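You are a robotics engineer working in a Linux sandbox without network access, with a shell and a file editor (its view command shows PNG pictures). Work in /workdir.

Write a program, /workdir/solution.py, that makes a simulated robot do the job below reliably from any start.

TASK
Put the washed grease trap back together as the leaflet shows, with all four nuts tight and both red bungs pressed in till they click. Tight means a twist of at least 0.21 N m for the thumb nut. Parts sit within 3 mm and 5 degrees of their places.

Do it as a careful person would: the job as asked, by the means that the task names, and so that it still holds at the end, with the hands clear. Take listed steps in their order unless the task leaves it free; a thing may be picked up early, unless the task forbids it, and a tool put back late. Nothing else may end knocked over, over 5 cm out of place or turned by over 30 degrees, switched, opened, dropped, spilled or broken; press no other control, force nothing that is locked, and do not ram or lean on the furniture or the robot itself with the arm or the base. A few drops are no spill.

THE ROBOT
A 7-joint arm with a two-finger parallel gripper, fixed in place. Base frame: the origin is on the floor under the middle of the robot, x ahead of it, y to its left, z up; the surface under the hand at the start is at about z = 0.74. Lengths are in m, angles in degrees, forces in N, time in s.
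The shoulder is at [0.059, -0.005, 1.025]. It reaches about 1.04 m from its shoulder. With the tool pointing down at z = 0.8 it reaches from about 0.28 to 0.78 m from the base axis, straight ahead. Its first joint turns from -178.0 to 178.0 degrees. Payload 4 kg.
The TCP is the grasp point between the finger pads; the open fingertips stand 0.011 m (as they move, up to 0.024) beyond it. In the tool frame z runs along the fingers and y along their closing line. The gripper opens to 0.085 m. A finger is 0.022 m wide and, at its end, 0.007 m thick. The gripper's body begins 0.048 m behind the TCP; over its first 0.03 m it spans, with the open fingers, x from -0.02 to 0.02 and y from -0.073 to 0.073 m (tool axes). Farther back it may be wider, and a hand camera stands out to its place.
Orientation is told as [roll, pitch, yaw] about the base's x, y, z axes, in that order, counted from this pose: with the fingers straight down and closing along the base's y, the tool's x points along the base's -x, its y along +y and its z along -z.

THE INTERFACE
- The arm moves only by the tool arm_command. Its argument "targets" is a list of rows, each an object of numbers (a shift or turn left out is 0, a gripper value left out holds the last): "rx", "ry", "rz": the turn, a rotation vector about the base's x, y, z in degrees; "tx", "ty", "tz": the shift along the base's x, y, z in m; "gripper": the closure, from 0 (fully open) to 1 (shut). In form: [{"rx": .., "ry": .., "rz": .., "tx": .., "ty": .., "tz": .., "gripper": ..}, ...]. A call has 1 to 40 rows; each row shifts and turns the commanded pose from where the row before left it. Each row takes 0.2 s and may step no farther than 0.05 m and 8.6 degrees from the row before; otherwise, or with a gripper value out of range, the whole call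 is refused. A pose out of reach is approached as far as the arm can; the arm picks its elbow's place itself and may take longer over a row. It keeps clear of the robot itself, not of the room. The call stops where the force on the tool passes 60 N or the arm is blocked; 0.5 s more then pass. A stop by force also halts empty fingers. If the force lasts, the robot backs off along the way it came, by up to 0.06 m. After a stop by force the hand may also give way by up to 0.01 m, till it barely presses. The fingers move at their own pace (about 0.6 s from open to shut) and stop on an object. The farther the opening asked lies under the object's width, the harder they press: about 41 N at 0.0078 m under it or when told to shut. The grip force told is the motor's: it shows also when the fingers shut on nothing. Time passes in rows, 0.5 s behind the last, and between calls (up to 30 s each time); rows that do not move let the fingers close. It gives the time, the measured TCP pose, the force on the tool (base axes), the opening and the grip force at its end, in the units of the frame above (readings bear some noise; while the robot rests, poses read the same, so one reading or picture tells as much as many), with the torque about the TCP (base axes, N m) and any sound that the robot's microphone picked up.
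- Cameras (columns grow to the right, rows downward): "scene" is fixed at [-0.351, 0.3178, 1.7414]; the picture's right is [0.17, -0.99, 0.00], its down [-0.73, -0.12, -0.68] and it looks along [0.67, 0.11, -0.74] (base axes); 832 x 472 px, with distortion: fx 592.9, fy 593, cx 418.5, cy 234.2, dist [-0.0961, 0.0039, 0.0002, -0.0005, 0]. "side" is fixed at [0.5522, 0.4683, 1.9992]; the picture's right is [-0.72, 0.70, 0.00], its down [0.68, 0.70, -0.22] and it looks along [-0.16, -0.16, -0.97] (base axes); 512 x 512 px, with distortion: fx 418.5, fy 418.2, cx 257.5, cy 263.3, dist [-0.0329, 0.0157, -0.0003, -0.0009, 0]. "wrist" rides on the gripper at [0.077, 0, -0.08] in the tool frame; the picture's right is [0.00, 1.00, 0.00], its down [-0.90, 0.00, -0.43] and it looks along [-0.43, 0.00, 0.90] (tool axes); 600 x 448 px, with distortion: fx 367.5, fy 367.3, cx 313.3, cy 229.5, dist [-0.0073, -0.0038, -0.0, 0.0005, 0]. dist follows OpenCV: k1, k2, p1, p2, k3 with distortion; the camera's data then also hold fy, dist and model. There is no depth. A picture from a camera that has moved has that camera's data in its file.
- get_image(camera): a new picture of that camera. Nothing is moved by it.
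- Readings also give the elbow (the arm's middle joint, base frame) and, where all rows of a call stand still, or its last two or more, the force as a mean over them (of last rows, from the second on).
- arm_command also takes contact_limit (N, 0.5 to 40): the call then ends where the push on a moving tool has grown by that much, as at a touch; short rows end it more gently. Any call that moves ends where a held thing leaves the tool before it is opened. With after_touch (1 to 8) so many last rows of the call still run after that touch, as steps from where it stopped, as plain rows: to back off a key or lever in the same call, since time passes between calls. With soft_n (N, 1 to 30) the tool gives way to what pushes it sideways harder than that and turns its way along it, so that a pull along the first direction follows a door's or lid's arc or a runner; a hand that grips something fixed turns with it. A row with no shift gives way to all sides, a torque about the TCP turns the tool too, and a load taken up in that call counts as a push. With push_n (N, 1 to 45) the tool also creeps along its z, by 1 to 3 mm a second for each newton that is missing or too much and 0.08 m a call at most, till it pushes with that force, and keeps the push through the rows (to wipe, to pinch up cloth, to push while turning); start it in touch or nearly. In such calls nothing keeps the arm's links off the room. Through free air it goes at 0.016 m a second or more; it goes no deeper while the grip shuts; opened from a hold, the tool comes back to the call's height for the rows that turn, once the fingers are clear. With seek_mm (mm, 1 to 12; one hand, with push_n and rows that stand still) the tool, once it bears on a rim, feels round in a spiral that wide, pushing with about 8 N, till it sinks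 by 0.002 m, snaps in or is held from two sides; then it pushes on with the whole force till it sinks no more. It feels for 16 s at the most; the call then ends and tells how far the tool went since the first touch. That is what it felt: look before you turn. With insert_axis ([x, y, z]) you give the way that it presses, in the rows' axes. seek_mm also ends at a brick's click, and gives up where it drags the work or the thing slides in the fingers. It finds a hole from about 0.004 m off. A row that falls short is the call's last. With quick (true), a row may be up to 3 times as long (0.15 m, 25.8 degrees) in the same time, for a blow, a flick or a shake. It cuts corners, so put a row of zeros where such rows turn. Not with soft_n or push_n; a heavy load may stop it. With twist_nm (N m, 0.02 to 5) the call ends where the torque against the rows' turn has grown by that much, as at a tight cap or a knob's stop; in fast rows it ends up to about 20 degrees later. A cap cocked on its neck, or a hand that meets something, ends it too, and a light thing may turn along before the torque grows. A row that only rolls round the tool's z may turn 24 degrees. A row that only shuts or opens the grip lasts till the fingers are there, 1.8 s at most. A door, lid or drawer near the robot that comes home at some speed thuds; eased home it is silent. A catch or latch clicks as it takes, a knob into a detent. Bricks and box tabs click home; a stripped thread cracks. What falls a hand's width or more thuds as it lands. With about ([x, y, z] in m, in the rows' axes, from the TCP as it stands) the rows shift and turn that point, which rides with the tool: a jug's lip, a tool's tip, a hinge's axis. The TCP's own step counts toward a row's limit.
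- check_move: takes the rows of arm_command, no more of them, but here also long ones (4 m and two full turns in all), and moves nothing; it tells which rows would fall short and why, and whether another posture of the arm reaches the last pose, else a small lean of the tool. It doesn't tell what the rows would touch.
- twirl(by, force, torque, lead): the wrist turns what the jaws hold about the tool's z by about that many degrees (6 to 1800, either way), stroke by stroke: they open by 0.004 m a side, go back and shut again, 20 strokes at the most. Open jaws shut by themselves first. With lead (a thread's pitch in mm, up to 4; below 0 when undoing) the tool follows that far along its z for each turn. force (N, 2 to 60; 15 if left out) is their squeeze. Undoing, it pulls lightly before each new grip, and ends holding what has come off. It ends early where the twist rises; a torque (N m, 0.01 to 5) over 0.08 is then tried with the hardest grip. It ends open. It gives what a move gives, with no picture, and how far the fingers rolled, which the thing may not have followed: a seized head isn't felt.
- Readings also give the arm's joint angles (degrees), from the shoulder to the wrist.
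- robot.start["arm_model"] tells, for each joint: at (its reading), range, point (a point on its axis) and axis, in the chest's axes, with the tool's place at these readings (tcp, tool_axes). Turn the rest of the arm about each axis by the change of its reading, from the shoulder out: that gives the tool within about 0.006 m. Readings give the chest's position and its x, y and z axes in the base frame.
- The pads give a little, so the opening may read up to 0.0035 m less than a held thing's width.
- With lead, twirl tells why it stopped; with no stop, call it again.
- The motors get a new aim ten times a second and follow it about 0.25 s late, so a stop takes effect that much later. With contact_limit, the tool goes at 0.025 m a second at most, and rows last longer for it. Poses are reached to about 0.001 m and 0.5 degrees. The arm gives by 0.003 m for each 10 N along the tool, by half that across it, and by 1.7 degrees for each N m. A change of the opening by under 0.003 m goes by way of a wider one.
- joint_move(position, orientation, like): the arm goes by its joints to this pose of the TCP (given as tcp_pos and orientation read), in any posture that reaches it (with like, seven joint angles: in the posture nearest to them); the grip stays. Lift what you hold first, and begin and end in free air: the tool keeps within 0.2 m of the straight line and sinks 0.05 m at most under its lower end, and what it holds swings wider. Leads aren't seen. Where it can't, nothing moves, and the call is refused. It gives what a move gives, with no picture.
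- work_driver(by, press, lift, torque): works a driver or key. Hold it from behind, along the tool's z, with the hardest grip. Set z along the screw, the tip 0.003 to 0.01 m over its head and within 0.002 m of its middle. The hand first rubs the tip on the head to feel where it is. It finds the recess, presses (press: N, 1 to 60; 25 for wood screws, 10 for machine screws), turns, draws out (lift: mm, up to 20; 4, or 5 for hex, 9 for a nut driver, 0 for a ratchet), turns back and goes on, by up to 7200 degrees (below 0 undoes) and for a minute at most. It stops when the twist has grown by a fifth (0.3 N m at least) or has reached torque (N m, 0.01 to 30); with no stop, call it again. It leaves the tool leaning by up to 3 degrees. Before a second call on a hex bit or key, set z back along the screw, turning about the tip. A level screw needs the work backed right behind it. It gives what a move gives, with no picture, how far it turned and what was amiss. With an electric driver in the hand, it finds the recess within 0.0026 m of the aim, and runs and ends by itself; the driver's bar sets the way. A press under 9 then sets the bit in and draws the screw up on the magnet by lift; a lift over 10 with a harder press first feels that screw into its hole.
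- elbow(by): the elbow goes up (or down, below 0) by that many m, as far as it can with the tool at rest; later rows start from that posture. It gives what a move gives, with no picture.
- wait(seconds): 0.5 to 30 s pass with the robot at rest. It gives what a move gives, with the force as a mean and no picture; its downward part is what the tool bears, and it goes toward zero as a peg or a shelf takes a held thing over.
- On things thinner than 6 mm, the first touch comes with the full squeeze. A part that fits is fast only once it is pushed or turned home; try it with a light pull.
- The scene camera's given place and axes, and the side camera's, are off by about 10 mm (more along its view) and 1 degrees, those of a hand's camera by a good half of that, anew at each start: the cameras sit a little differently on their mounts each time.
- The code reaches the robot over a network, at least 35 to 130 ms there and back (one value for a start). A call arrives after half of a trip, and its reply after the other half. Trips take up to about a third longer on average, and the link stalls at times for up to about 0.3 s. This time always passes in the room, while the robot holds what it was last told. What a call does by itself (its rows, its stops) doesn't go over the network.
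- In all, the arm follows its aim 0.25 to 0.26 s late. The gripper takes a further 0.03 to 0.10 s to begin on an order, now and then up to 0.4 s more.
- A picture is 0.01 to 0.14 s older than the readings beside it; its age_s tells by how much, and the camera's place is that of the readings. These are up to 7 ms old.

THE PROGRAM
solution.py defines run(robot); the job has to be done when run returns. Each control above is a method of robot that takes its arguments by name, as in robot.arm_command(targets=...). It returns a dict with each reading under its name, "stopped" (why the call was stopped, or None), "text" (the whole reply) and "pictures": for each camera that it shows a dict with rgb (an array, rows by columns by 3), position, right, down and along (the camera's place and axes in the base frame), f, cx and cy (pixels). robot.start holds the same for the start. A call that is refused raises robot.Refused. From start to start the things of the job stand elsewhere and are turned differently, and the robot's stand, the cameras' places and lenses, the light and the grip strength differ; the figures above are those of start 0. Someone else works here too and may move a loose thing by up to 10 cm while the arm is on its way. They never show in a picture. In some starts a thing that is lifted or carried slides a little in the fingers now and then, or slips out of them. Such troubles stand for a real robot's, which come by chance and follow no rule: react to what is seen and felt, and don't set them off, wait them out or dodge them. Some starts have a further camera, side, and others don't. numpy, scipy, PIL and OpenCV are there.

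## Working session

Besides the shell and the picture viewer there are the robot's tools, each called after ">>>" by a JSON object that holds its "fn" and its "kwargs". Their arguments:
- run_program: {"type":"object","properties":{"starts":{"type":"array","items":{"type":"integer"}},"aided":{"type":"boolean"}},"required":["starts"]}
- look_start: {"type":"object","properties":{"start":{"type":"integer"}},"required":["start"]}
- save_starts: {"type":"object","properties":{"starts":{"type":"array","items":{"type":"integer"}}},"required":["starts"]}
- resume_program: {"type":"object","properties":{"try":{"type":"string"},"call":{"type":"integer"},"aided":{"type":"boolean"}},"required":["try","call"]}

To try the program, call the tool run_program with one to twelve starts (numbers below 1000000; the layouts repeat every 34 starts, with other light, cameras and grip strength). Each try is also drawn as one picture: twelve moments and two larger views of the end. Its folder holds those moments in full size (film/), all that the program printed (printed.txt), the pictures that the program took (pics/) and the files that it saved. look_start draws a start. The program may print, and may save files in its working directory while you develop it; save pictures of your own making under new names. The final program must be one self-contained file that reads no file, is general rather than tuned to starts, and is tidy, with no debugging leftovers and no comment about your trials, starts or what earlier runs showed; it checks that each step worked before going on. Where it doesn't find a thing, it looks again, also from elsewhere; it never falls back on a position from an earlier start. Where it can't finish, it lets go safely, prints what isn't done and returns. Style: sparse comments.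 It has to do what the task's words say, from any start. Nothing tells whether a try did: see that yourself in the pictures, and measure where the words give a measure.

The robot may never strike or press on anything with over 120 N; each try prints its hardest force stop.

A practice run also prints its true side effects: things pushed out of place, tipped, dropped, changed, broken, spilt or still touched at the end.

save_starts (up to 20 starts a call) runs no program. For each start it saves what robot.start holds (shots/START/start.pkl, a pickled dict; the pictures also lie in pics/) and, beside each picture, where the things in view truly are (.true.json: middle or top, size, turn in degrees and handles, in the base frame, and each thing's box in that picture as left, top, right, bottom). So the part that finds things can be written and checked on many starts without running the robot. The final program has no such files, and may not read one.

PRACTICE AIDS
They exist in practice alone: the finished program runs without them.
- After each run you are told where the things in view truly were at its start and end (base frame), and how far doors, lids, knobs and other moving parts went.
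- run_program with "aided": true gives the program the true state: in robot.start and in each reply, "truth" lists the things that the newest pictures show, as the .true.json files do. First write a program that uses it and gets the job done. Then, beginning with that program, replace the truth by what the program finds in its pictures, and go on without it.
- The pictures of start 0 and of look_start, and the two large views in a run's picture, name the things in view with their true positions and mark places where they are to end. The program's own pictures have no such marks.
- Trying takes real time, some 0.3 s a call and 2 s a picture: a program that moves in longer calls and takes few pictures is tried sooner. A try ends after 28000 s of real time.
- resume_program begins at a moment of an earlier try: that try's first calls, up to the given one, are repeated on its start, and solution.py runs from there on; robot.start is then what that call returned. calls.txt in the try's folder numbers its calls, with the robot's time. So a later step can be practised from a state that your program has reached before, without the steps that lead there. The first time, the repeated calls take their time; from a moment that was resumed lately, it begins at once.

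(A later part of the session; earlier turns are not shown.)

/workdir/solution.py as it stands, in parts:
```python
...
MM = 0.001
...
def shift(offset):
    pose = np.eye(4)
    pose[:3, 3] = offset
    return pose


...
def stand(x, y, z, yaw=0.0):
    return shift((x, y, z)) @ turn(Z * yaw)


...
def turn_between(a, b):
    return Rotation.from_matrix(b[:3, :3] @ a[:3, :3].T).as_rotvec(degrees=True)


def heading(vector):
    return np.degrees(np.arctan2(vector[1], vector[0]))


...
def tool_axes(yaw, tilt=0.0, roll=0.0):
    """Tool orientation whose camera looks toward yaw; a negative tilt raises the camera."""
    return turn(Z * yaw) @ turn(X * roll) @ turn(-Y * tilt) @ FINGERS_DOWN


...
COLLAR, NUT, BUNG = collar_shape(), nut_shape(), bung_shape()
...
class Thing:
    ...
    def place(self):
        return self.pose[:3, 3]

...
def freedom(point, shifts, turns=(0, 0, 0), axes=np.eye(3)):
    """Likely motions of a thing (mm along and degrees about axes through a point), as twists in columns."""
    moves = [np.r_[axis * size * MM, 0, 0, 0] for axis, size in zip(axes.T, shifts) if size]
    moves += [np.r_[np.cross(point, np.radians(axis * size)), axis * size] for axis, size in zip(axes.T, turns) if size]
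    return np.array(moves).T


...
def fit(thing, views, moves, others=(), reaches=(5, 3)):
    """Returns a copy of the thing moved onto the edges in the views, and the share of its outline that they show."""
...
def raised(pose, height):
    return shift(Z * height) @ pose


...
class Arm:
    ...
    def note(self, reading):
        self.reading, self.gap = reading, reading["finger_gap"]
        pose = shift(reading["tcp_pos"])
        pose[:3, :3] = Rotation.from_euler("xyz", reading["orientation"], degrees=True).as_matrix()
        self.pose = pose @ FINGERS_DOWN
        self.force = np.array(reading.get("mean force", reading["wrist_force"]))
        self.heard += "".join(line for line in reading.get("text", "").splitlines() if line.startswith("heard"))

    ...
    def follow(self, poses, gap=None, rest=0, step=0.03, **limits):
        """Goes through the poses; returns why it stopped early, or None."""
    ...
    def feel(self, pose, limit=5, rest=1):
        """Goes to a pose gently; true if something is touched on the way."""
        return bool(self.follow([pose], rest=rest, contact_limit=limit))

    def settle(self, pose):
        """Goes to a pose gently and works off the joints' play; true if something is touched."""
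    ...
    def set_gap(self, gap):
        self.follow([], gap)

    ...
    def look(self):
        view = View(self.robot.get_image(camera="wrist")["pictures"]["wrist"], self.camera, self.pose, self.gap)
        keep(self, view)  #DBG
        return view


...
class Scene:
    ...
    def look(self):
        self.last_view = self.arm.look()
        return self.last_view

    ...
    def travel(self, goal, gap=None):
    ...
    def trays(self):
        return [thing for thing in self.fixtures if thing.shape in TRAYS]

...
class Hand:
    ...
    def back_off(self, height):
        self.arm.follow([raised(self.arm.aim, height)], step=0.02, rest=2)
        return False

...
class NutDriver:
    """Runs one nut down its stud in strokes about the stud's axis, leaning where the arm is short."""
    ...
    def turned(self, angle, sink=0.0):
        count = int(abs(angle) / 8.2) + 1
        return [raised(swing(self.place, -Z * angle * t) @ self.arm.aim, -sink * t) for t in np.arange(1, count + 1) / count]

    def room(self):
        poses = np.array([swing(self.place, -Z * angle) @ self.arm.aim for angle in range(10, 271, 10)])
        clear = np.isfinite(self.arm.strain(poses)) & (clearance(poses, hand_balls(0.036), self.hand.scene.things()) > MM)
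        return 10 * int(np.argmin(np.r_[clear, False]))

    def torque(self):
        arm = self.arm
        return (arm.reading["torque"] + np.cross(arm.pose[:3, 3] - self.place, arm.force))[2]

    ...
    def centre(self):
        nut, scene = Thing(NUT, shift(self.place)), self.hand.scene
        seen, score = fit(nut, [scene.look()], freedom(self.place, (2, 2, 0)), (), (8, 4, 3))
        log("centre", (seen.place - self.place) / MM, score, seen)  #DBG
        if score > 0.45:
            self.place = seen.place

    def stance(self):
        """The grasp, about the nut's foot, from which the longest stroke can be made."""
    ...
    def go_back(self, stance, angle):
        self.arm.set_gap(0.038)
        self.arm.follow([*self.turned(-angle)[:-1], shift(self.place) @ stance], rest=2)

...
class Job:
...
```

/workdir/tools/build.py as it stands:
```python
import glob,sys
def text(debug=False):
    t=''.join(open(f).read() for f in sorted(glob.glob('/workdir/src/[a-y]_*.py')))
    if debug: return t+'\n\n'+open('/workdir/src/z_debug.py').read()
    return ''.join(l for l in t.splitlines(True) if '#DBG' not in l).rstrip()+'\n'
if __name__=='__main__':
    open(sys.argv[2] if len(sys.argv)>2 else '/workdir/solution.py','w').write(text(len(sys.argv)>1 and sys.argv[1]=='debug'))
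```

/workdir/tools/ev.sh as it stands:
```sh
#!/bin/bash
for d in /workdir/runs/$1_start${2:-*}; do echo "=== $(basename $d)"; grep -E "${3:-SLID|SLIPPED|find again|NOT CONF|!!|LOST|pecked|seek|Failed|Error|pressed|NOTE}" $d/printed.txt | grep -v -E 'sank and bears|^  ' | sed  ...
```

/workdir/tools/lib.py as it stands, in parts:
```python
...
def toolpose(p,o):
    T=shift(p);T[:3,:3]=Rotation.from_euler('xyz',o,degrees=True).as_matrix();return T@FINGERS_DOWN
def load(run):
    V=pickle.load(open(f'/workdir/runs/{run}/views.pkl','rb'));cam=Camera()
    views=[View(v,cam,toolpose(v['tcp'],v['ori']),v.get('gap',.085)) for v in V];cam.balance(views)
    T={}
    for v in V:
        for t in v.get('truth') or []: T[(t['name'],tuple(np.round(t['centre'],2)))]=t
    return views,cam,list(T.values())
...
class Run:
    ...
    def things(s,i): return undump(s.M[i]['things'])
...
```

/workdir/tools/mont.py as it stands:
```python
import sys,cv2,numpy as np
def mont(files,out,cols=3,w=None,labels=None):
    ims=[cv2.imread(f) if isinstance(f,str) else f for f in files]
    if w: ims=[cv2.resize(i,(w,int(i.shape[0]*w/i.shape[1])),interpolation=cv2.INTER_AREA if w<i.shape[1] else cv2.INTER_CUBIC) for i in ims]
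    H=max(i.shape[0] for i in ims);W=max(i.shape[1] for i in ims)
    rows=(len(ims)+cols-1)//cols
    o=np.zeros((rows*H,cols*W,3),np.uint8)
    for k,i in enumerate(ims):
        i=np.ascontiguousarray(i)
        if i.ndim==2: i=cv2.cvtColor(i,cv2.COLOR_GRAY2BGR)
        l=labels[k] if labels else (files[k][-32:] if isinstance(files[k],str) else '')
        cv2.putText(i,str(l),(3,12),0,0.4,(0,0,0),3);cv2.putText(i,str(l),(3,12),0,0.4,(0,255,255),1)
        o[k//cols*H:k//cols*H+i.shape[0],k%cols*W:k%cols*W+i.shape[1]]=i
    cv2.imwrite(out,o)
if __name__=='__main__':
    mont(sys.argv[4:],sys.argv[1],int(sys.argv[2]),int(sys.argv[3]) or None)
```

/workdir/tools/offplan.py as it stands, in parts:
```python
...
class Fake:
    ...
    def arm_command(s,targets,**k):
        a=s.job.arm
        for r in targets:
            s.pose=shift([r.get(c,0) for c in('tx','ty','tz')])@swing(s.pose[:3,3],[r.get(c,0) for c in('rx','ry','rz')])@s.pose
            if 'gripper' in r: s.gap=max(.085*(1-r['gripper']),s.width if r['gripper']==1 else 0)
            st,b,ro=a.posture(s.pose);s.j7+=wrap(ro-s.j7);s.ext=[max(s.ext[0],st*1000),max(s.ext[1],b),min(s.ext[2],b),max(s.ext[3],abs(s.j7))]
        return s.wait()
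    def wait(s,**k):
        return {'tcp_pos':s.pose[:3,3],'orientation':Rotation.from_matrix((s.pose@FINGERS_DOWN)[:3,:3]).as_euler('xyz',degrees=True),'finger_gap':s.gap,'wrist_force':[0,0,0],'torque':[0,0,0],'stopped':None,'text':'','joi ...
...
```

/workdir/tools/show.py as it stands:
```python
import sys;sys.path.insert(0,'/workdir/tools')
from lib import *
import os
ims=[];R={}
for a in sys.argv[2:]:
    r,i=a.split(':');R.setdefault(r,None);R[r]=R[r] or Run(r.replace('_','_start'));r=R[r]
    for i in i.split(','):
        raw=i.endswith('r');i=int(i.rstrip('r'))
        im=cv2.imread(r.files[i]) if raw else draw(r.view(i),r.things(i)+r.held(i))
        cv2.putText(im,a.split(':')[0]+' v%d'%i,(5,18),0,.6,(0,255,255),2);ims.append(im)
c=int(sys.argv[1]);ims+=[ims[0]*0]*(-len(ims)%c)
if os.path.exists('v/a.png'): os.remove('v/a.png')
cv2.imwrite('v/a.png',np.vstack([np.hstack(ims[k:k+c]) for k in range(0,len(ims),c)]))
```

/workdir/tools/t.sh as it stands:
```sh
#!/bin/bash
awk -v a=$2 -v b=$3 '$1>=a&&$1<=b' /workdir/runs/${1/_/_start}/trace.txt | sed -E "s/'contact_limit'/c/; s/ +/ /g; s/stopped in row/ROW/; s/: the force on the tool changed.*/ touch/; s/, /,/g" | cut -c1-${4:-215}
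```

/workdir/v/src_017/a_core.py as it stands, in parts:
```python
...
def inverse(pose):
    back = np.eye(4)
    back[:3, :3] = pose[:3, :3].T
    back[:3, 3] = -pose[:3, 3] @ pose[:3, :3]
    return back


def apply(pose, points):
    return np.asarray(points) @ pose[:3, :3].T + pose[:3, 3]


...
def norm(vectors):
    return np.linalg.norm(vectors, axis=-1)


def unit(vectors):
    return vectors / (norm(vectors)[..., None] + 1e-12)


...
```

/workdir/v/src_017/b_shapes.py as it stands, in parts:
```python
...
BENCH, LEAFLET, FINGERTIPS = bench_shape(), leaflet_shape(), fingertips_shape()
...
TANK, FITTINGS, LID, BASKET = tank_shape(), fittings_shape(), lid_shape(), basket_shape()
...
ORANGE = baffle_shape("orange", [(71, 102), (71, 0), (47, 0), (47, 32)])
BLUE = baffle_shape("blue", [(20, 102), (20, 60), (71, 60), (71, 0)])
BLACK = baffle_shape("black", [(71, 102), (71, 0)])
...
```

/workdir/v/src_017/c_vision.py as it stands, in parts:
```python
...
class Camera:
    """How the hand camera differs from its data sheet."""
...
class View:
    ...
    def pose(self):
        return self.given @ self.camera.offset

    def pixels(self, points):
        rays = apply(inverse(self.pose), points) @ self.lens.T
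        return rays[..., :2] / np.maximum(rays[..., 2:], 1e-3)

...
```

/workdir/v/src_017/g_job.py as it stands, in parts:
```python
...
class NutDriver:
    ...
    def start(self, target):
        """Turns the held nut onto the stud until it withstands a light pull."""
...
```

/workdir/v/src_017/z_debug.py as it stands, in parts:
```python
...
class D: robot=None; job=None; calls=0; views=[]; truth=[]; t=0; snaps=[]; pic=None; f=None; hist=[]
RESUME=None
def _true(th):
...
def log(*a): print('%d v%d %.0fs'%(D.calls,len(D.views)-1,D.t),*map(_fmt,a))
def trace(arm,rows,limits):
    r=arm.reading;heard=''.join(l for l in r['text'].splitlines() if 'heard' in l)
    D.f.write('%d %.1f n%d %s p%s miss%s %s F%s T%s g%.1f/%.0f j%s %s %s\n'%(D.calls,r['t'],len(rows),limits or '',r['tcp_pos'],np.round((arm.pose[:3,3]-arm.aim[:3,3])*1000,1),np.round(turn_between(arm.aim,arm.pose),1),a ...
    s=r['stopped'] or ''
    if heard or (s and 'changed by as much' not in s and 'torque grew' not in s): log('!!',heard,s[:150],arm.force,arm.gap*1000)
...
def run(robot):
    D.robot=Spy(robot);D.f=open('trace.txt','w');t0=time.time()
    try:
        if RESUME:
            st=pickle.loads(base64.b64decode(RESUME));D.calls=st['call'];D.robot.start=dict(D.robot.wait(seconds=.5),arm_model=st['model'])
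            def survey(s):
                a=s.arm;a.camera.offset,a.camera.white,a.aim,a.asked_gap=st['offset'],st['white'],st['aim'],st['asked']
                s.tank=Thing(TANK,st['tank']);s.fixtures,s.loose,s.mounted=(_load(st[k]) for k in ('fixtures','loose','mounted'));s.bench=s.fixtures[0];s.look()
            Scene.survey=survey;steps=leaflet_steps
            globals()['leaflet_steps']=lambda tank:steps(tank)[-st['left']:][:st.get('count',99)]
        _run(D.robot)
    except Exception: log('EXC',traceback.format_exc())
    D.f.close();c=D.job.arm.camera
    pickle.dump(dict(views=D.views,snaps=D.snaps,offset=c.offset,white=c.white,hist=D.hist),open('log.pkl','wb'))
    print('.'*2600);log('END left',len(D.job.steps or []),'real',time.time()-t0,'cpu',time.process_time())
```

View /workdir/v/a.png

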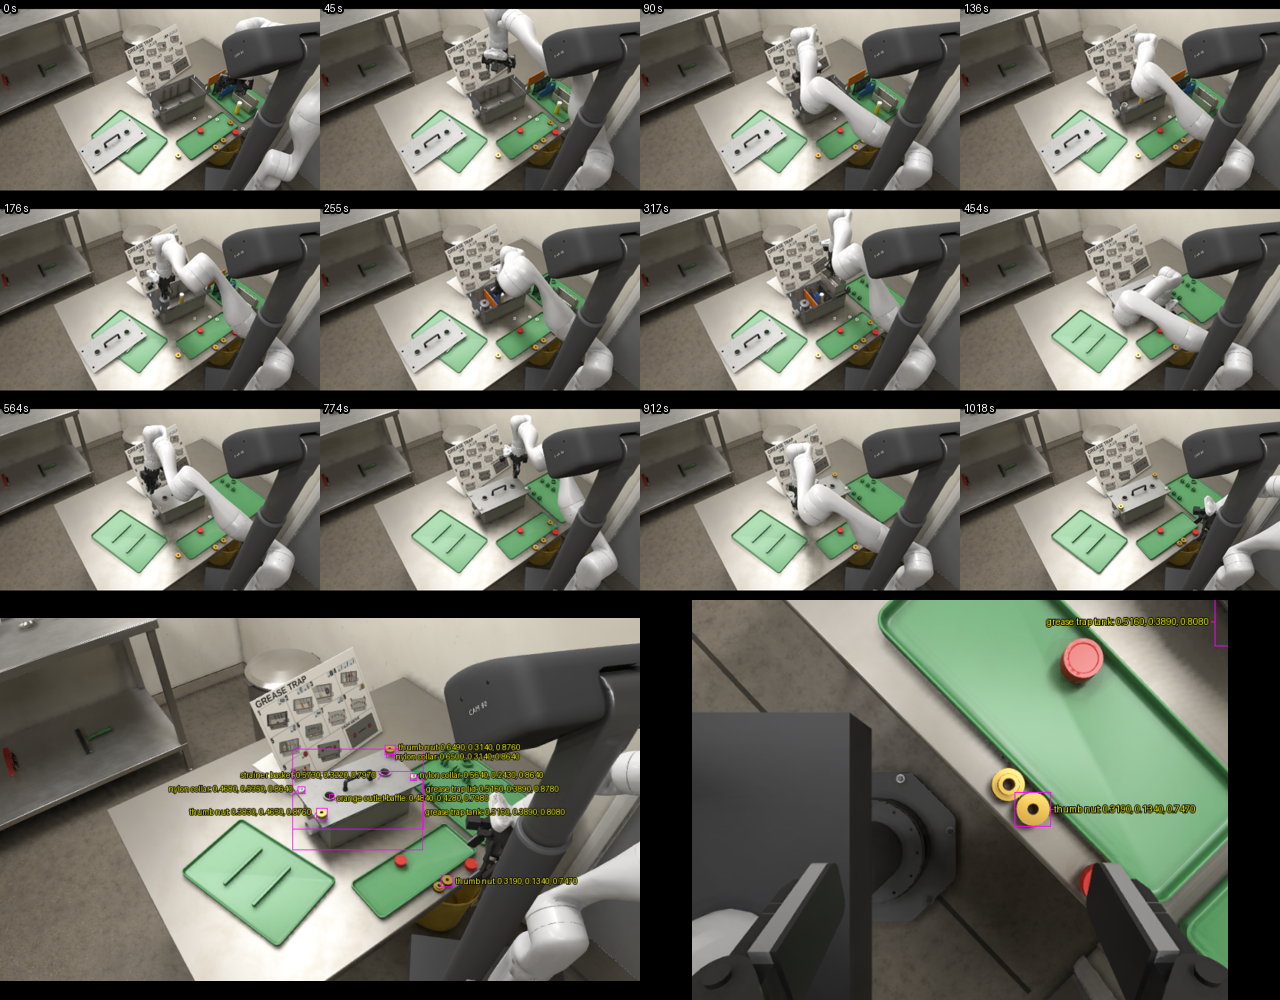

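```bash
cd /workdir && cat > /tmp/a.py <<'E'
import sys;sys.path.insert(0,'/workdir/tools')
from lib import *
import os
ims=[]
for s in range(0,34):
    st=pickle.load(open(f'shots/{s}/start.pkl','rb'));T=toolpose(st['tcp_pos'],st['orientation'])
    for n in ('scene','side'):
        if n not in st['pictures']: continue
        v=View(st['pictures'][n],Camera(),T,.085);c=apply(T,[0,0,-.09]);d=apply(inverse(T),v.pose[:3,3]);u=v.pixels(c)
        sc=v.lens[0,0]/norm(d)
        if 0<u[0]<v.size[0] and 0<u[1]<v.size[1]: ims.append((abs(unit(d)[1])*sc,s,n,u,sc,st['pictures'][n]['rgb'],unit(d)))
ims.sort(key=lambda a:-a[0]);out=[]
for _,s,n,u,sc,rgb,d in ims[:8]:
    h=int(.14*sc);im=cv2.getRectSubPix(np.asarray(rgb,np.uint8),(2*h,2*h),tuple(map(float,u)));out.append(cv2.resize((255*(im/255)**.6).astype(np.uint8),(400,400),interpolation=cv2.INTER_CUBIC)[...,::-1]);print(s,n,d)
os.remove('v/a.png');cv2.imwrite('v/a.png',np.vstack([np.hstack(out[:4]),np.hstack(out[4:])]))
np.set_printoptions(precision=0)
for run in sorted(glob.glob('runs/01[67]_*')):
    r=Run(run.split('/')[1]);seen=set()
    for h in r.L['hist']:
        if h[2] is None or h[2][2]>.80: continue
        i=max(k for k,m in enumerate(r.M) if m['call']<=h[0]);T=toolpose(h[2],h[3])
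        for t in r.things(i):
            if t.shape in (LID,TANK,ORANGE,BLACK,BASKET,LEAFLET,BLUE):
                p=apply(inverse(T)@t.pose,t.shape.edges[:,:3])*1000;p=p[(p[:,2]<-82)&(norm(p[:,:2])<75)]
                if len(p):
                    q=p[norm(p[:,:2]).argmin()];k=tuple((q//12).astype(int))
                    if k not in seen: seen.add(k);print(run[5:],h[0],t.shape.name,q,'%.0f'%norm(q[:2]))
E
python3 /tmp/a.py
```

```text
29 scene [ 0.04   0.861 -0.506]
25 scene [ 0.482  0.722 -0.496]
8 scene [ 0.352  0.874 -0.334]
26 scene [ 0.419  0.737 -0.531]
19 scene [-0.036 -0.711 -0.703]
5 scene [ 0.289  0.831 -0.476]
17 scene [ 0.424  0.678 -0.601]
1 scene [ 0.382  0.8   -0.463]
016_start1 272 tank [-49. -42. -88.] 65
016_start1 467 tank [ 38. -38. -84.] 54
017_start0 242 tank [-39. -49. -82.] 63
017_start0 242 lid [-49. -14. -84.] 51
017_start0 252 tank [-41. -34. -82.] 54
017_start0 252 lid [-48. -18. -84.] 51
017_start0 262 tank [-39. -38. -82.] 55
017_start0 282 lid [-49. -17. -84.] 51
017_start0 304 tank [-46. -22. -82.] 51
017_start0 322 tank [-67.  -5. -88.] 67
017_start13 547 tank [-68.  -6. -85.] 68
017_start13 547 lid [-51.  10. -84.] 52
017_start18 204 tank [-52.  53. -89.] 74
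017_start18 223 tank [-63.  32. -89.] 71
017_start18 916 tank [ 56. -46. -85.] 72
017_start22 233 tank [ -57.  -40. -136.] 69
017_start22 233 lid [ -58.  -36. -141.] 68
017_start22 271 tank [ 42. -36. -90.] 56
017_start24 250 tank [-64.  -8. -99.] 65
017_start24 250 lid [-53. -11. -84.] 54
017_start3 223 tank [ 47.  37. -92.] 60
017_start5 276 lid [-64. -13. -82.] 66
```

View /workdir/v/a.png

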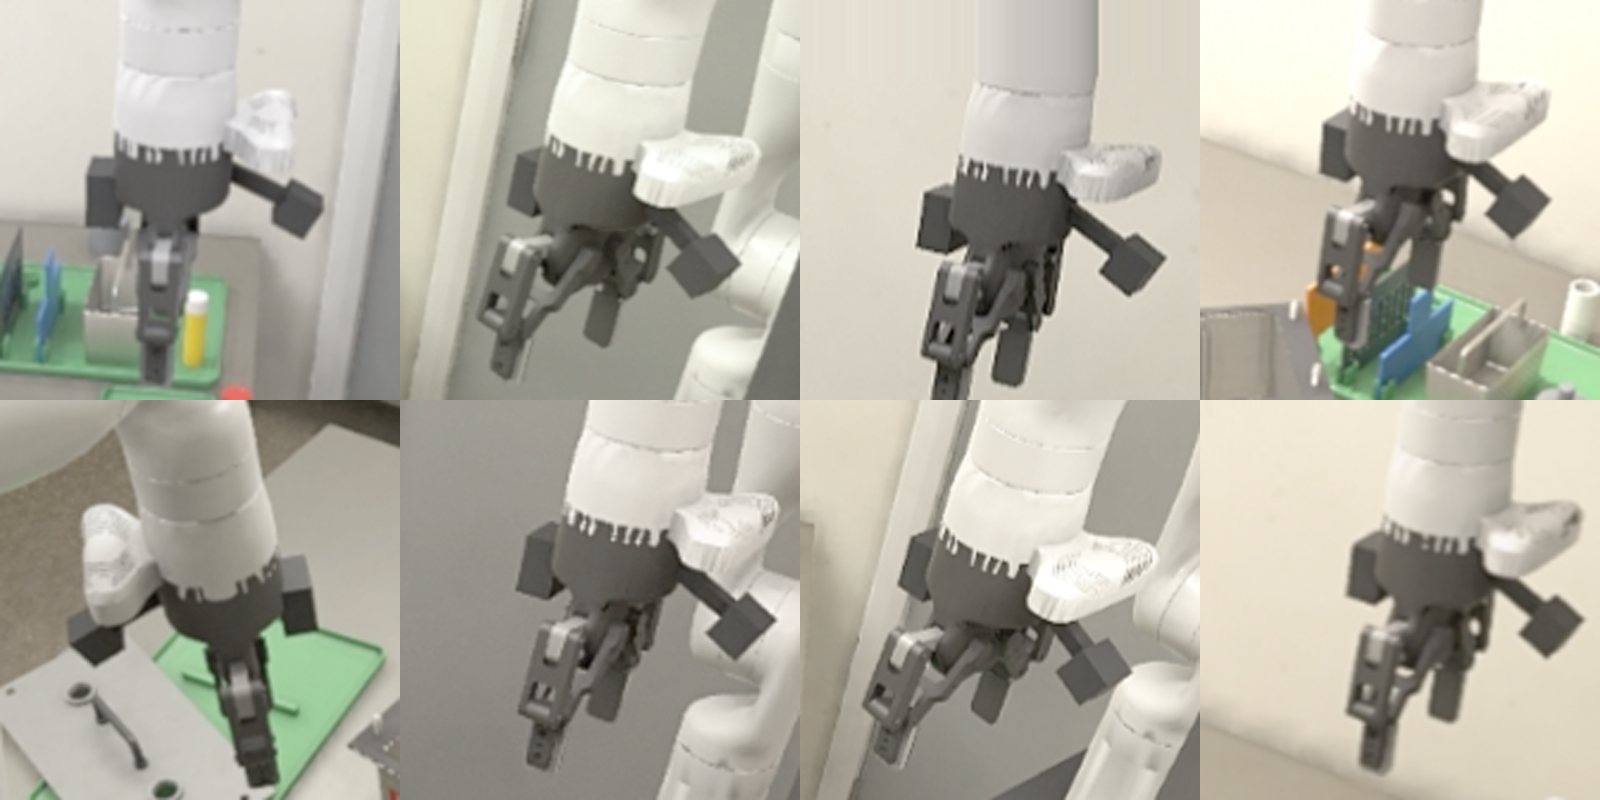

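```bash
cd /workdir
for s in 13 22 18 3; do grep tighten runs/017_start$s/printed.txt | head -4 | cut -c1-150 | sed "s/^/$s: /"; done; cat > /tmp/a.py <<'E'
import sys,re;sys.path.insert(0,'/workdir/tools')
from lib import *
for s in (18,22):
    r=Run(f'017_start{s}');tr={int(l.split()[0]):l for l in open(r.dir+'/trace.txt')}
    c=[int(l.split()[0]) for l in open(r.dir+'/printed.txt') if 'tighten' in l][0];out=[]
    for h in r.L['hist']:
        if c-34<=h[0]<=c and h[2] and h[0] in tr and h[4]<.03:
            n=min((t for t in h[5] if 'nut' in t['name']),key=lambda t:norm(np.array(t['centre'])-h[2]))
            out.append('%d/%d/%s/%.1f'%(h[3][2],n['yaw'],re.search(r'T\[.*?, .*?, (.*?)\]',tr[h[0]])[1],h[4]*1000))
    print(s,*out)
import collections
S=collections.defaultdict(list)
for f in glob.glob('runs/017_*/printed.txt'):
    for l in open(f):
        w=re.sub(r'<.*?>|\[.*?\]','',l).split()
        if '=====' in l: cur=w[4]
        if ' in hand ' in l: S['hand',cur].append(float(w[-1]))
        if ' CHECK ' in l: S['check',cur].append(float(w[-1]))
        if ' refine ' in l: S['refine',cur].append(float(w[-1]))
        if ' track ' in l: S['track',cur].append(float(w[-2]))
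        if ' mark ' in l: S['mark',cur].append(float(w[-1]))
for k in ('hand','check','refine','track','mark'): print(k,*['%s %.2f/%.2f/%.2f'%(c[:4],*sorted(v)[:2],np.median(v)) for (a,c),v in S.items() if a==k])
E
python3 /tmp/a.py; grep -h 'torque grew' runs/017_start18/trace.txt | head -1 | cut -c150-500
```

```text
13: 374 v94 658s tighten [0.070 -0.000 0.17 0.16 0.18 0.28 0.32] 24.7
13: 539 v103 936s tighten [0.15 0.070 0.020 0.090 0.18 0.22 0.26 0.29 0.32] 24.6
13: 598 v114 1029s tighten [0.010 0.010 0.010 -0.010 0.010 0.010 0.000 0.010] 24.8
13: 651 v114 1158s tighten [0.29 0.29 0.21 0.21 0.15 0.13 0.13 0.080 0.37 0.39] 24.2
22: 457 v94 784s tighten [0.020 0.020 -0.010 0.11 0.1 0.23 0.34 0.21 0.19 0.1 0.11 0.080 -0.030 0.070 0.19 0.25 0.21 0.1 0.080 0.020 -0.090 0.13] 26.8
22: 553 v102 1003s tighten [-0.020 0.12 0.13 0.18 0.13 0.29 0.21 0.22 0.16 0.080 0.1 0.010 0.22 0.36 0.25] 26.9
22: 724 v109 1306s tighten [0.17 0.22 0.23 0.25 0.23 0.16 0.15 0.12 -0.020 0.2 0.21 0.29 0.23 0.17 0.12 -0.010 -0.040 0.23 0.24 0.24 0.19 0.040] 26.6
22: 831 v116 1547s tighten [0.21 0.16 0.14 0.050 0.060 0.15 0.25 0.32 0.25 0.18 0.18 0.14 0.090 -0.050 0.18 0.29 0.28 0.19 0.11 0.11 0.020 -0.030] 26.5
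18: 386 v94 693s tighten [0.11 0.16 0.12 0.22 0.24 0.24 0.17 0.13 0.14 -0.000 -0.020 0.19 0.21 0.18 0.15 0.1 0.040 -0.040 -0.060 0.2 0.26 0.19] 21.9
18: 421 v94 743s tighten [0.070 0.070 0.050 0.010 0.26 0.25 0.14 0.17 0.070 0.070 -0.090 0.15 0.24 0.21 0.2 0.060 0.070 0.050 -0.070 0.16 0.21 0.21] 21.6
18: 593 v102 1036s tighten [0.15 0.14 0.21 0.13 0.030 0.050 0.030 -0.050 -0.070 0.090 0.21 0.14 0.090 0.11 0.010 -0.050 -0.040 0.14 0.15 0.11 0.13 0.030] 
18: 628 v102 1076s tighten [-0.020 -0.080 0.17 0.16 0.22 0.070 0.080 0.040 -0.030 0.11 0.24 0.25 0.15 0.13 0.070 0.050 -0.050 0.2 0.25 0.19 0.13 0.070] 22
3: 384 v98 676s tighten [0.15 0.24 0.19 0.070 -0.010 0.25 0.29 0.34] 36.6
3: 506 v106 906s tighten [0.16 0.27 0.4] 36.3
3: 583 v113 1089s tighten [0.17 0.26 0.26 0.37] 36.2
3: 661 v120 1274s tighten [0.12 0.18 0.29 0.29] 36.8
18 -70/63/-0.02/27.3 50/61/-0.03/27.3 -69/61/-0.05/27.8 -73/61/0.1/27.2 -77/57/0.15/26.9 -81/54/0.11/27.2 -85/51/0.21/27.2 -89/48/0.23/27.2 -93/48/0.23/27.5 -97/48/0.16/28.1 -101/48/0.12/28.1 -105/48/0.13/28.1 -109/48/-0.01/27.5 -113/48/-0.03/27.4 -117/48/0.18/27.0 -121/48/0.2/27.6 -125/47/0.17/27.6 -129/47/0.14/28.2 -133/47/0.09/28.2 -137/47/0.03/28.2 -141/47/-0.05/27.5 -145/47/-0.07/27.2 -149/47/0.19/27.2 -153/47/0.25/27.5 -157/47/0.18/27.5
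22 -72/-131/-0.01/27.8 -162/-132/-0.05/27.8 -72/-132/0.03/27.9 -76/-132/0.03/27.9 -80/-132/0.03/27.6 -84/-132/0.0/27.2 -88/-134/0.13/27.2 -92/-138/0.11/26.9 -96/-141/0.24/26.9 -100/-143/0.35/27.2 -104/-145/0.22/27.5 -108/-145/0.19/27.5 -112/-145/0.11/28.1 -116/-145/0.12/28.1 -120/-145/0.1/27.6 -124/-145/-0.03/27.6 -128/-145/0.08/27.6 -132/-145/0.2/27.6 -136/-145/0.26/27.6 -140/-146/0.22/27.6 -144/-146/0.11/27.9 -148/-146/0.09/27.9 -152/-146/0.04/27.6 -156/-146/-0.09/27.3 -160/-146/0.13/27.3
hand stan 0.24/0.64/0.77 cart 0.63/0.66/0.78 bell 0.53/0.55/0.59 oran 0.55/0.59/0.73 blue 0.71/0.72/0.77 blac 0.69/0.70/0.71 bask 0.73/0.75/0.80 lid 0.76/0.77/0.81 coll 0.49/0.50/0.69 nut 0.55/0.62/0.71 bung 0.58/0.64/0.69
check stan 0.56/0.60/0.74 cart 0.59/0.66/0.72 bell 0.58/0.62/0.65 oran 0.58/0.60/0.67 blue 0.70/0.70/0.71 blac 0.49/0.58/0.68 bask 0.57/0.69/0.73 lid 0.75/0.76/0.77 coll 0.45/0.60/0.74 nut 0.49/0.50/0.80 bung 0.72/0.75/0.76
refine stan 0.61/0.61/0.71 cart 0.50/0.55/0.66 bell 0.56/0.56/0.60 oran 0.69/0.71/0.76 blue 0.61/0.62/0.72 blac 0.61/0.64/0.69 bask 0.04/0.66/0.81 lid 0.58/0.61/0.77 coll 0.42/0.47/0.78 nut 0.59/0.61/0.71 bung 0.44/0.44/0.67
track stan 0.73/0.75/0.80 cart 0.76/0.76/0.83 bell 0.76/0.77/0.81 oran 0.76/0.80/0.86 blue 0.74/0.75/0.80 blac 0.78/0.80/0.83 bask 0.78/0.80/0.82 coll 0.62/0.63/0.70 nut 0.56/0.65/0.73 bung 0.63/0.67/0.72
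mark coll 0.35/0.37/0.66 nut 0.63/0.64/0.71 bung 0.58/0.59/0.60
```

```bash
cd /workdir && cat > tools/res.py <<'E'
# usage: res.py [exp.py] RUN:CALL[:COUNT] ...   builds a debug solution that resumes at these snapshots
import sys,pickle,base64;sys.path.insert(0,'/workdir/tools')
import build
S=[];exp=''
for a in sys.argv[1:]:
    if a.endswith('.py'): exp+=open(a).read();continue
    r,c,*n=a.split(':');L=pickle.load(open('/workdir/runs/%s/log.pkl'%r.replace('_','_start'),'rb'))
    st=min(L['snaps'],key=lambda s:abs(s['call']-int(c)));st['count']=int(n[0]) if n else 99;st['name']=r;S.append(st);print(r,'call',st['call'],'left',st['left'])
open('/workdir/solution.py','w').write(build.text(True).replace('RESUME=None','RESUME=%r'%base64.b64encode(pickle.dumps(S)).decode())+'\n'+exp)
E
python3 - <<'E'
p='/workdir/src/z_debug.py';t=open(p).read()
t=t.replace("st=pickle.loads(base64.b64decode(RESUME));D.calls=st['call'];D.robot.start=dict(D.robot.wait(seconds=.5),arm_model=st['model'])",
"r=D.robot.wait(seconds=.5);st=D.st=min(pickle.loads(base64.b64decode(RESUME)),key=lambda s:norm(s['aim'][:3,3]-r['tcp_pos']));D.calls=st['call']+1;D.robot.start=dict(r,arm_model=st['model'])")
t=t.replace("print('.'*2600)","print(' '*2600+'.')")
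open(p,'w').write(t)
E
cat > /tmp/exp1.py <<'E'
def near(word,p):
    t=min((t for t in D.truth if word in t['name']),key=lambda t:norm(np.array(t['centre'])-p));return t['centre'],t['yaw'],t['tilt']
def work(job):
    arm,scene,hand=job.arm,job.scene,job.hand
    if D.st['name']=='017_5':
        c=min((t for t in scene.loose if t.shape is COLLAR),key=lambda t:norm(t.place-(.25,.432,.744)))
        tray=min(scene.trays(),key=lambda t:norm(t.place-c.place));q=np.sign(apply(inverse(tray.pose),c.place))*(1,1,0)
        d=-unit(tray.pose[:3,:3]@q);p=c.place.copy()
        for tilt,mode,force,dd in ((0,'plain',1.0,d),(0,'push',2,d),(0,'push',5,-tray.pose[:3,0]*q[0]),(16,'push',3,-tray.pose[:3,0]*q[0]),(30,'push',3,-tray.pose[:3,0]*q[0]),(16,'plain',1.5,-tray.pose[:3,0]*q[0])):
            p[:2]=near('collar',p)[0][:2];top=p+Z*.009
            P=[]
            for flip in (0,180):
                R=tool_axes(heading(dd)+flip,tilt*(1 if flip else -1));tips=apply(R,[(x,0,.024) for x in (-.011,.011)])
                P.append(shift(top-(tips[tips[:,2].argmin()] if tilt else tips.mean(0)-dd*.006))@R)
            goal=min(P,key=arm.strain);scene.travel(raised(goal,.03),0.0);arm.settle(raised(goal,.004));arm.feel(raised(goal,-.004),2)
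            log('touch',(arm.pose[:3,3]-goal[:3,3])/MM,arm.force,near('collar',p))
            if mode=='plain': arm.follow([raised(arm.aim,-force*MM)],rest=2);log(arm.force);arm.follow([shift(dd*.018)@arm.aim],step=.003)
            else: arm.follow([],rest=3,push_n=force);arm.follow([shift(dd*.018)@arm.aim],step=.003,push_n=force)
            log('DRAG',tilt,mode,force,arm.force,(np.array(near('collar',p)[0])-p)/MM,dd*18,near('collar',p)[1:]);arm.aim=arm.pose
            if force==2: log(arm.reading['text'][:400])
            hand.back_off(.04);v=scene.look();s,sc=fit(tray,[v],freedom(tray.place,(5,5,0),3*Z),(),(20,10,5));log('tray',(s.place-tray.place)/MM,sc)
        j=arm.reading['joint angles'];arm.note(arm.robot.elbow(by=0.3));log('elbow',j,arm.reading['joint angles'],(arm.pose[:3,3]-arm.aim[:3,3])/MM,arm.reading['text'][:300])
        arm.follow([raised(arm.aim,.3)]);P=stand(.06,0,1.19,45)@shift(X*.42)@tool_axes(180)
        arm.note(arm.robot.joint_move(position=P[:3,3].tolist(),orientation=[0,0,-135],like=[45,15,0,90,0,75,0]));log('jm',arm.reading['joint angles'],(arm.pose[:3,3]-P[:3,3])/MM,arm.reading['text'][:200])
        r=arm.robot.arm_command(targets=[dict(tx=.03,ty=.03)]*14);log(r['stopped'],r['text'][:500])
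    else:
        seat=leaflet_steps0(scene.tank)[12];dr=NutDriver(hand,seat);dr.place=scene.mounted[-1].place.copy();stance=dr.stance()
        scene.travel(raised(shift(dr.place)@stance,.025),.038);dr.centre();arm.settle(shift(dr.place)@stance);log('start',near('nut',dr.place),dr.room())
        for lim in (.2,.22,.24,.26,.28,.3,.34):
            arm.set_gap(0);b=arm.aim;stop=arm.follow(dr.turned(64),twist_nm=lim);a=-turn_between(b,arm.pose)[2];log('TW',lim,a,stop,dr.torque(),near('nut',dr.place));dr.go_back(stance,a)
        arm.set_gap(0);arm.note(arm.robot.arm_command(targets=[dict(rz=-23)]*3,quick=True));arm.aim=arm.pose;log('FAST',near('nut',dr.place));dr.go_back(stance,69)
        arm.note(arm.robot.twirl(by=60,force=60,torque=.26,lead=1.25));arm.aim=arm.pose;log('TWIRL',near('nut',dr.place),arm.reading['text'][:600])
leaflet_steps0=leaflet_steps
Job.work=work
E
python3 tools/res.py /tmp/exp1.py 017_5:312 017_18:424; for f in runs/017_*/trace.txt; do grep -o 'j\[[^]]*' $f | sed 's/j\[//' | awk '{a=$3<0?-$3:$3; if(a>50)n++; if(a>m)m=a} END{printf "%d/%d max%d  ",n,NR,m}'; done; echo; for s in 13 22 18 3 0; do grep -E 'stroke|tighten' runs/017_start$s/printed.txt | awk '/stroke/{t=$5+$6} /tighten/{printf "%d ",t}'; echo; done
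```

```text
017_5 call 312 left 7
017_18 call 424 left 5
217/358 max99  29/33 max134  27/651 max65  181/943 max107  47/669 max78  120/225 max82  0/227 max49  6/522 max66  0/233 max48  0/82 max36  
1842 2070 240 1826 1980 
2070 1993 2070 2160 
2160 2400 2070 2160 2250 2340 2430 2520 2610 2700 2790 2880 2160 2400 2640 2880 3120 
1815 1826 1810 1803 
1815 1807 
```

>>> {"fn": "resume_program", "kwargs": {"try": "017_start5", "call": 312, "aided": true}}

```text
start 5: the program ran to its end; ended at 621 s after 64 calls; force stops 0; side effects: none; picture: runs/018_start5/film.png
truly, at the start (base frame, m): grease trap tank middle [0.504, 0.47, 0.808], turned -44.0 degrees; strainer basket middle [0.66, 0.15, 0.794], turned -128.0 degrees; slotted black baffle middle [0.721, 0.251, 0.795], turned 45.0 degrees; blue weir baffle middle [0.687, 0.218, 0.795], turned 45.0 degrees; orange outlet baffle middle [0.755, 0.285, 0.795], turned 45.0 degrees; enzyme cartridge middle [0.842, 0.197, 0.788], turned -148.0 degrees; white standpipe middle [0.891, 0.117, 0.773], turned -86.0 degrees; grey trap bell middle [0.721, -0.02, 0.773], turned -41.0 degrees; grease trap lid middle [0.154, 0.713, 0.776], turned -31.0 degrees; nylon collar middle [0.282, 0.395, 0.748], turned 160.0 degrees; nylon collar middle [0.497, 0.289, 0.748], turned -7.0 degrees; nylon collar middle [0.25, 0.432, 0.748], turned 139.0 degrees; nylon collar middle [0.383, 0.209, 0.744], turned 172.0 degrees; thumb nut middle [0.302, 0.455, 0.751], turned -157.0 degrees; thumb nut middle [0.444, 0.35, 0.751], turned -50.0 degrees; thumb nut middle [0.643, 0.508, 0.747], turned 24.0 degrees
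truly, at the end (base frame, m): grease trap tank middle [0.504, 0.47, 0.808], turned -44.0 degrees; strainer basket middle [0.44, 0.531, 0.797], turned -45.0 degrees; slotted black baffle middle [0.471, 0.501, 0.798], turned 136.0 degrees; blue weir baffle middle [0.506, 0.467, 0.798], turned 136.0 degrees; orange outlet baffle middle [0.54, 0.434, 0.798], turned 136.0 degrees; enzyme cartridge middle [0.489, 0.484, 0.791], turned -148.0 degrees; white standpipe middle [0.568, 0.407, 0.78], turned -154.0 degrees; grey trap bell middle [0.568, 0.408, 0.812], turned -71.0 degrees; grease trap lid middle [0.504, 0.47, 0.878], turned -45.0 degrees; nylon collar middle [0.568, 0.329, 0.864], turned 159.0 degrees; nylon collar middle [0.441, 0.61, 0.864], turned 24.0 degrees; nylon collar middle [0.33, 0.386, 0.748], turned 139.0 degrees; nylon collar middle [0.363, 0.531, 0.864], turned 173.0 degrees; thumb nut middle [0.302, 0.454, 0.751], turned -157.0 degrees; thumb nut middle [0.444, 0.35, 0.751], turned -50.0 degrees; thumb nut middle [0.643, 0.508, 0.747], turned 24.0 degrees
                                                                                                                                                                                                                                                                                                                                                                                                                                                                                                                                                                                                                                                                                                                                                                                                                                                                                                                                                                                                                                                                                                                                                                                                                                                                                                                                                       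                                                                                                                                                                                                                                                                                                                                                                                                                                                                                                                                                                                                                                                                                                                                                                                                                                                                                                                                                                                                                                                                                                                                                                                                 .
376 v6 621s END left 7 real 95.4 cpu 1.09
```

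>>> {"fn": "resume_program", "kwargs": {"try": "017_start18", "call": 424, "aided": true}}

```text
start 18: the program ran to its end; ended at 814 s after 38 calls; force stops 0; side effects: none; picture: runs/019_start18/film.png
truly, at the start (base frame, m): grease trap tank middle [0.503, 0.479, 0.808], turned 50.0 degrees; strainer basket middle [0.565, 0.147, 0.794], turned 117.0 degrees; slotted black baffle middle [0.705, 0.253, 0.795], turned 36.0 degrees; blue weir baffle middle [0.667, 0.225, 0.795], turned 36.0 degrees; orange outlet baffle middle [0.744, 0.281, 0.795], turned 36.0 degrees; enzyme cartridge middle [0.834, 0.18, 0.788], turned 154.0 degrees; white standpipe middle [0.694, -0.044, 0.773], turned -45.0 degrees; grey trap bell middle [0.697, 0.09, 0.777], turned -166.0 degrees; grease trap lid middle [0.258, 0.735, 0.777], turned 33.0 degrees; nylon collar middle [0.38, 0.577, 0.744], turned -154.0 degrees; nylon collar middle [0.355, 0.54, 0.744], turned 2.0 degrees; nylon collar middle [0.337, 0.166, 0.744], turned 125.0 degrees; nylon collar middle [0.383, 0.209, 0.748], turned -81.0 degrees; thumb nut middle [0.285, 0.517, 0.747], turned 176.0 degrees; thumb nut middle [0.337, 0.235, 0.751], turned -13.0 degrees; thumb nut middle [0.546, 0.337, 0.747], turned 141.0 degrees
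truly, at the end (base frame, m): grease trap tank middle [0.503, 0.478, 0.808], turned 50.0 degrees; strainer basket middle [0.446, 0.41, 0.797], turned 50.0 degrees; slotted black baffle middle [0.473, 0.443, 0.798], turned 50.0 degrees; blue weir baffle middle [0.506, 0.481, 0.798], turned 50.0 degrees; orange outlet baffle middle [0.535, 0.518, 0.798], turned 50.0 degrees; enzyme cartridge middle [0.49, 0.462, 0.791], turned 149.0 degrees; white standpipe middle [0.561, 0.547, 0.78], turned -10.0 degrees; grey trap bell middle [0.561, 0.547, 0.812], turned -141.0 degrees; grease trap lid middle [0.502, 0.479, 0.878], turned 50.0 degrees; nylon collar middle [0.454, 0.333, 0.864], turned 180.0 degrees; nylon collar middle [0.369, 0.404, 0.864], turned -22.0 degrees; nylon collar middle [0.552, 0.624, 0.865], turned -71.0 degrees; nylon collar middle [0.636, 0.552, 0.865], turned -100.0 degrees; thumb nut middle [0.454, 0.333, 0.876], turned 44.0 degrees; thumb nut middle [0.337, 0.235, 0.751], turned -13.0 degrees; thumb nut middle [0.546, 0.337, 0.747], turned 141.0 degrees
                                                                                                                                                                                                                                                                                                                                                                                                                                                                                                                                                                                                                                                                                                                                                                                                                                                                                                                                                                                                                                                                                                                                                                                                                                                                                                                                                        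                                                                                                                                                                                                                                                                                                                                                                                                                                                                                                                                                                                                                                                                                                                                                                                                                                                                                                                                                                                                                                                                                                                                                                                                .
462 v1 814s END left 5 real 80.6 cpu 1.11
```

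```bash
cd /workdir; for d in runs/018* runs/019*; do grep -v '^      ' $d/printed.txt | cut -c1-420; done
```

```text
320 v0 534s touch [0.000 -0.731 -0.326] [0.8 -0.1 0.4] [[0.25 0.432 0.748] 139 0]
321 v0 535s [-0.16 0.11 0.42]
322 v0 537s DRAG 0 plain 1 [-0.8 0.6 3.3] [15 0.000 3.67] [18 -0.207 -0.000] [139 0]
324 v1 538s tray [2.55 0.857 0.000] 0.524
331 v1 548s touch [-0.100 0.169 -0.426] [0.5 -1.1 0.7] [[0.265 0.431 0.748] 139 0]
333 v1 550s DRAG 0 push 2 [0.5 -0.8 1.2] [18 0.000 3.67] [18 -0.207 -0.000] [139 0]
333 v1 550s t: 550.5
tcp_pos: [0.2893, 0.4309, 0.7769]
orientation: [-0.1, 0.0, 179.3]
wrist_force: [0.5, -0.8, 1.2]
torque: [-0.01, -0.02, -0.03]
finger_gap: 0.0
grip_force: 23.9
joint angles: [72.6, 44.1, 17.0, 97.9, -18.2, 40.6, -47.0]
elbow: [0.1518, 0.2799, 1.3245]
joints allow a turn about the tool's z of: [160.0, -290.0]
chest position: [-0.0002, 0.0, 1.0247]
chest axes: [[1.0, 0.0, 0.0], [0.0, 1.0, 0.
335 v2 552s tray [1.39 -0.349 0.000] 0.698
339 v2 563s touch [-0.894 -0.309 -0.626] [0.000 0.1 0.7] [[0.283 0.432 0.748] 139 0]
341 v2 566s DRAG 0 push 5 [-0.3 1.6 3.6] [12 -10 3.67] [12.6 -12.9 -0.000] [139 0]
343 v3 567s tray [1.05 -0.106 0.000] 0.797
350 v3 582s touch [0.567 0.069 -1.33] [-0.5 0.4 0.2] [[0.295 0.42 0.748] 139 0]
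352 v3 585s DRAG 16 push 3 [-0.1 1.6 4.6] [12 -11 3.67] [12.6 -12.9 -0.000] [139 0]
354 v4 587s tray [1 -0.476 0.000] 0.762
358 v4 593s touch [-1.03 -1.53 -0.81] [0.4 -0.5 0.4] [[0.307 0.408 0.748] 139 0]
360 v4 596s DRAG 30 push 3 [-1.1 1.7 6.3] [10 -11 3.67] [12.6 -12.9 -0.000] [139 0]
362 v5 597s tray [0.354 0.252 0.000] 0.708
368 v5 606s touch [-2.13 -0.231 -0.828] [1.2 -1 0.4] [[0.315 0.397 0.748] 139 0]
369 v5 607s [-0.45 -0.080 1.88]
370 v5 608s DRAG 16 plain 1.5 [-0.5 -0.2 3.8] [12 -11 3.67] [12.6 -12.9 -0.000] [139 0]
372 v6 610s tray [0.731 -0.029 0.000] 0.761
373 v6 611s elbow [54.2 38.5 13.9 102 -35.5 46 -62.7] [54.2 38.5 13.9 102 -35.5 46 -62.7] [0.100 -0.100 -0.7] t: 611.0
tcp_pos: [0.3263, 0.3896, 0.8167]
orientation: [-0.1, -16.1, 134.2]
wrist_force: [0.3, -0.7, 0.3]
torque: [0.01, -0.02, 0.01]
finger_gap: 0.0
grip_force: 27.4
joint angles: [54.2, 38.5, 13.9, 102.4, -35.5, 46.0, -62.7]
elbow: [0.2159, 0.2115, 1.3542]
out of reach, approached as far as the a
375 v6 619s jm [53.5 15.5 13.1 62.1 -3.6 103 3.3] [0.115 -0.085 -0.3] t: 618.7
tcp_pos: [0.3571, 0.2969, 1.1897]
orientation: [0.0, 0.1, -135.0]
wrist_force: [0.3, 0.3, 0.5]
torque: [0.01, -0.02, 0.01]
finger_gap: 0.0
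grip_force: 27.3
joint angles: [53.5, 15.5, 13.1, 62
376 v6 621s None t: 621.4
tcp_pos: [0.4509, 0.3915, 1.1912]
orientation: [-0.3, 1.6, -135.0]
wrist_force: [0.6, -0.7, 0.1]
torque: [0.01, -0.02, -0.01]
finger_gap: 0.0
grip_force: 27.0
joint angles: [42.2, 40.5, -13.1, 20.5, 9.5, 117.8, -2.5]
elbow: [0.2649, 0.1805, 1.3449]
out of reach, approached as far as the arm can: row 4 (row 4: joint 6 at its end (1 is at the shoulder); short by 0.033 m and 2.0 degrees)
joints allow a turn about the tool's z of: [180.0, -180.0]
chest position: [-0.0002, 0.0, 1.0247]
chest
376 v6 621s END left 7 real 95.4 cpu 1.09
428 v1 751s centre [0.223 0.136 0.000] 0.767 <err -0.1 0.1 1.3 t0>
429 v1 753s start [[0.454 0.333 0.876] 46 0] 240
431 v1 756s TW 0.2 20.1 stopped in row 3: the torque grew by the amount asked; the commanded pose is now the measured one -0.13 [[0.454 0.333 0.876] 46 0]
435 v1 761s TW 0.22 20.7 stopped in row 4: the torque grew by the amount asked; the commanded pose is now the measured one -0.11 [[0.454 0.333 0.876] 46 0]
439 v1 766s TW 0.24 21.4 stopped in row 5: the torque grew by the amount asked; the commanded pose is now the measured one -0.020 [[0.454 0.333 0.876] 45 0]
443 v1 771s TW 0.26 21.6 stopped in row 4: the torque grew by the amount asked; the commanded pose is now the measured one -0.090 [[0.454 0.333 0.876] 45 0]
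447 v1 777s TW 0.28 21.8 stopped in row 4: the torque grew by the amount asked; the commanded pose is now the measured one 0.080 [[0.454 0.333 0.876] 45 0]
451 v1 785s TW 0.3 64 None -0.031 [[0.454 0.333 0.876] 45 0]
455 v1 794s TW 0.34 64 None 0.050 [[0.454 0.333 0.876] 45 0]
459 v1 802s FAST [[0.454 0.333 0.876] 44 0]
462 v1 814s TWIRL [[0.454 0.333 0.876] 44 0] t: 814.4
tcp_pos: [0.4535, 0.3333, 0.8953]
orientation: [-0.2, 0.2, -129.9]
wrist_force: [-0.1, 0.0, -0.1]
mean force: [0.06, 0.02, -0.03]
torque: [-0.02, -0.02, -0.02]
finger_gap: 0.042
grip_force: 0.0
joint angles: [36.1, 36.0, -6.3, 85.1, 4.0, 58.9, 6.8]
elbow: [0.2643, 0.1406, 1.3648]
chest position: [-0.0002, 0.0002, 1.0247]
chest axes: [[1.0, 0.0, 0.0], [0.0, 1.0, 0.0], [0.0, 0.0, 1.0]]
fingers rolled: 60.0
strokes: 1
462 v1 814s END left 5 real 80.6 cpu 1.11
```

```bash
cd /workdir && sed -E 's/.*(n[0-9]+).*F(\[.*\]) T\[.*, (.*)\] g([0-9.]+).*/\1:\3:\4/' runs/019_start18/trace.txt | tr '\n' ' '; echo; for f in runs/01[67]_*/trace.txt; do grep -oE 'g(2[678]|31)\.[0-9]/[0-9]+' $f | cut -d/ -f2 | sort -n | awk '{a[NR]=$1} END{printf "%d..%d  ",a[int(NR/2)],a[int(NR*.95)]}'; done; grep -n -i -B1 -A3 'nut' start0/pics/000_scene.true.json 2>/dev/null | head -5; ls shots/0 shots/0/pics; python3 - <<'E'
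import json,glob,numpy as np
for s in range(6):
    a,b=[json.load(open(glob.glob(f'/workdir/shots/{k}/pics/*scene.true.json')[0])) for k in (s,s+34)]
    a,b=[x if isinstance(x,list) else x.get('things') for x in (a,b)]
    print(s,[t['centre'][:2] for t in a[:2]+a[-1:]],[t['centre'][:2] for t in b[:2]+b[-1:]])
E
```

```text
n15:-0.02:37.9 n3:-0.02:37.9 n1:-0.01:28.2 n8:-0.13:26.7 n1:0.01:38.5 n5:0.02:38.5 n1:0.0:27.4 n8:-0.11:27.2 n1:-0.04:38.4 n5:-0.02:38.4 n1:0.01:27.7 n8:-0.02:27.0 n1:-0.01:38.4 n5:0.01:38.4 n1:0.03:27.3 n8:-0.09:27.1 n1:-0.04:38.4 n5:0.01:38.4 n1:0.02:27.6 n8:0.08:27.2 n1:-0.01:38.3 n5:0.0:38.3 n1:0.01:27.7 n8:-0.03:28.1 n1:0.03:38.1 n10:-0.01:38.1 n1:0.0:28.0 n8:0.05:28.0 n1:0.0:38.1 n10:0.0:38.1 n1:0.04:27.5 n1:0.0:38.2 n11:0.01:38.2 
26..27  25..25  27..27  40..41  0..0  10..25  22..22  26..27  33..34  0..0  36..37  34..34  42..42  shots/0:
pics
start.pkl

shots/0/pics:
000_scene.json
000_scene.png
000_scene.true.json
000_side.json
000_side.png
000_side.true.json
000_wrist.json
000_wrist.png
000_wrist.true.json
0 [[0.516, 0.389], [0.585, 0.015], [0.318, 0.135]] [[0.516, 0.389], [0.585, 0.015], [0.318, 0.135]]
1 [[0.562, 0.001], [0.415, -0.298], [0.282, 0.22]] [[0.562, 0.001], [0.415, -0.298], [0.282, 0.22]]
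2 [[0.498, 0.511], [0.607, 0.078], [0.41, 0.335]] [[0.498, 0.511], [0.607, 0.078], [0.41, 0.335]]
3 [[0.474, 0.476], [0.571, 0.053], [0.343, 0.258]] [[0.474, 0.476], [0.571, 0.053], [0.343, 0.258]]
4 [[0.444, 0.492], [0.489, 0.157], [0.099, 0.353]] [[0.444, 0.492], [0.489, 0.157], [0.099, 0.353]]
5 [[0.504, 0.47], [0.66, 0.15], [0.643, 0.508]] [[0.504, 0.47], [0.66, 0.15], [0.643, 0.508]]
```

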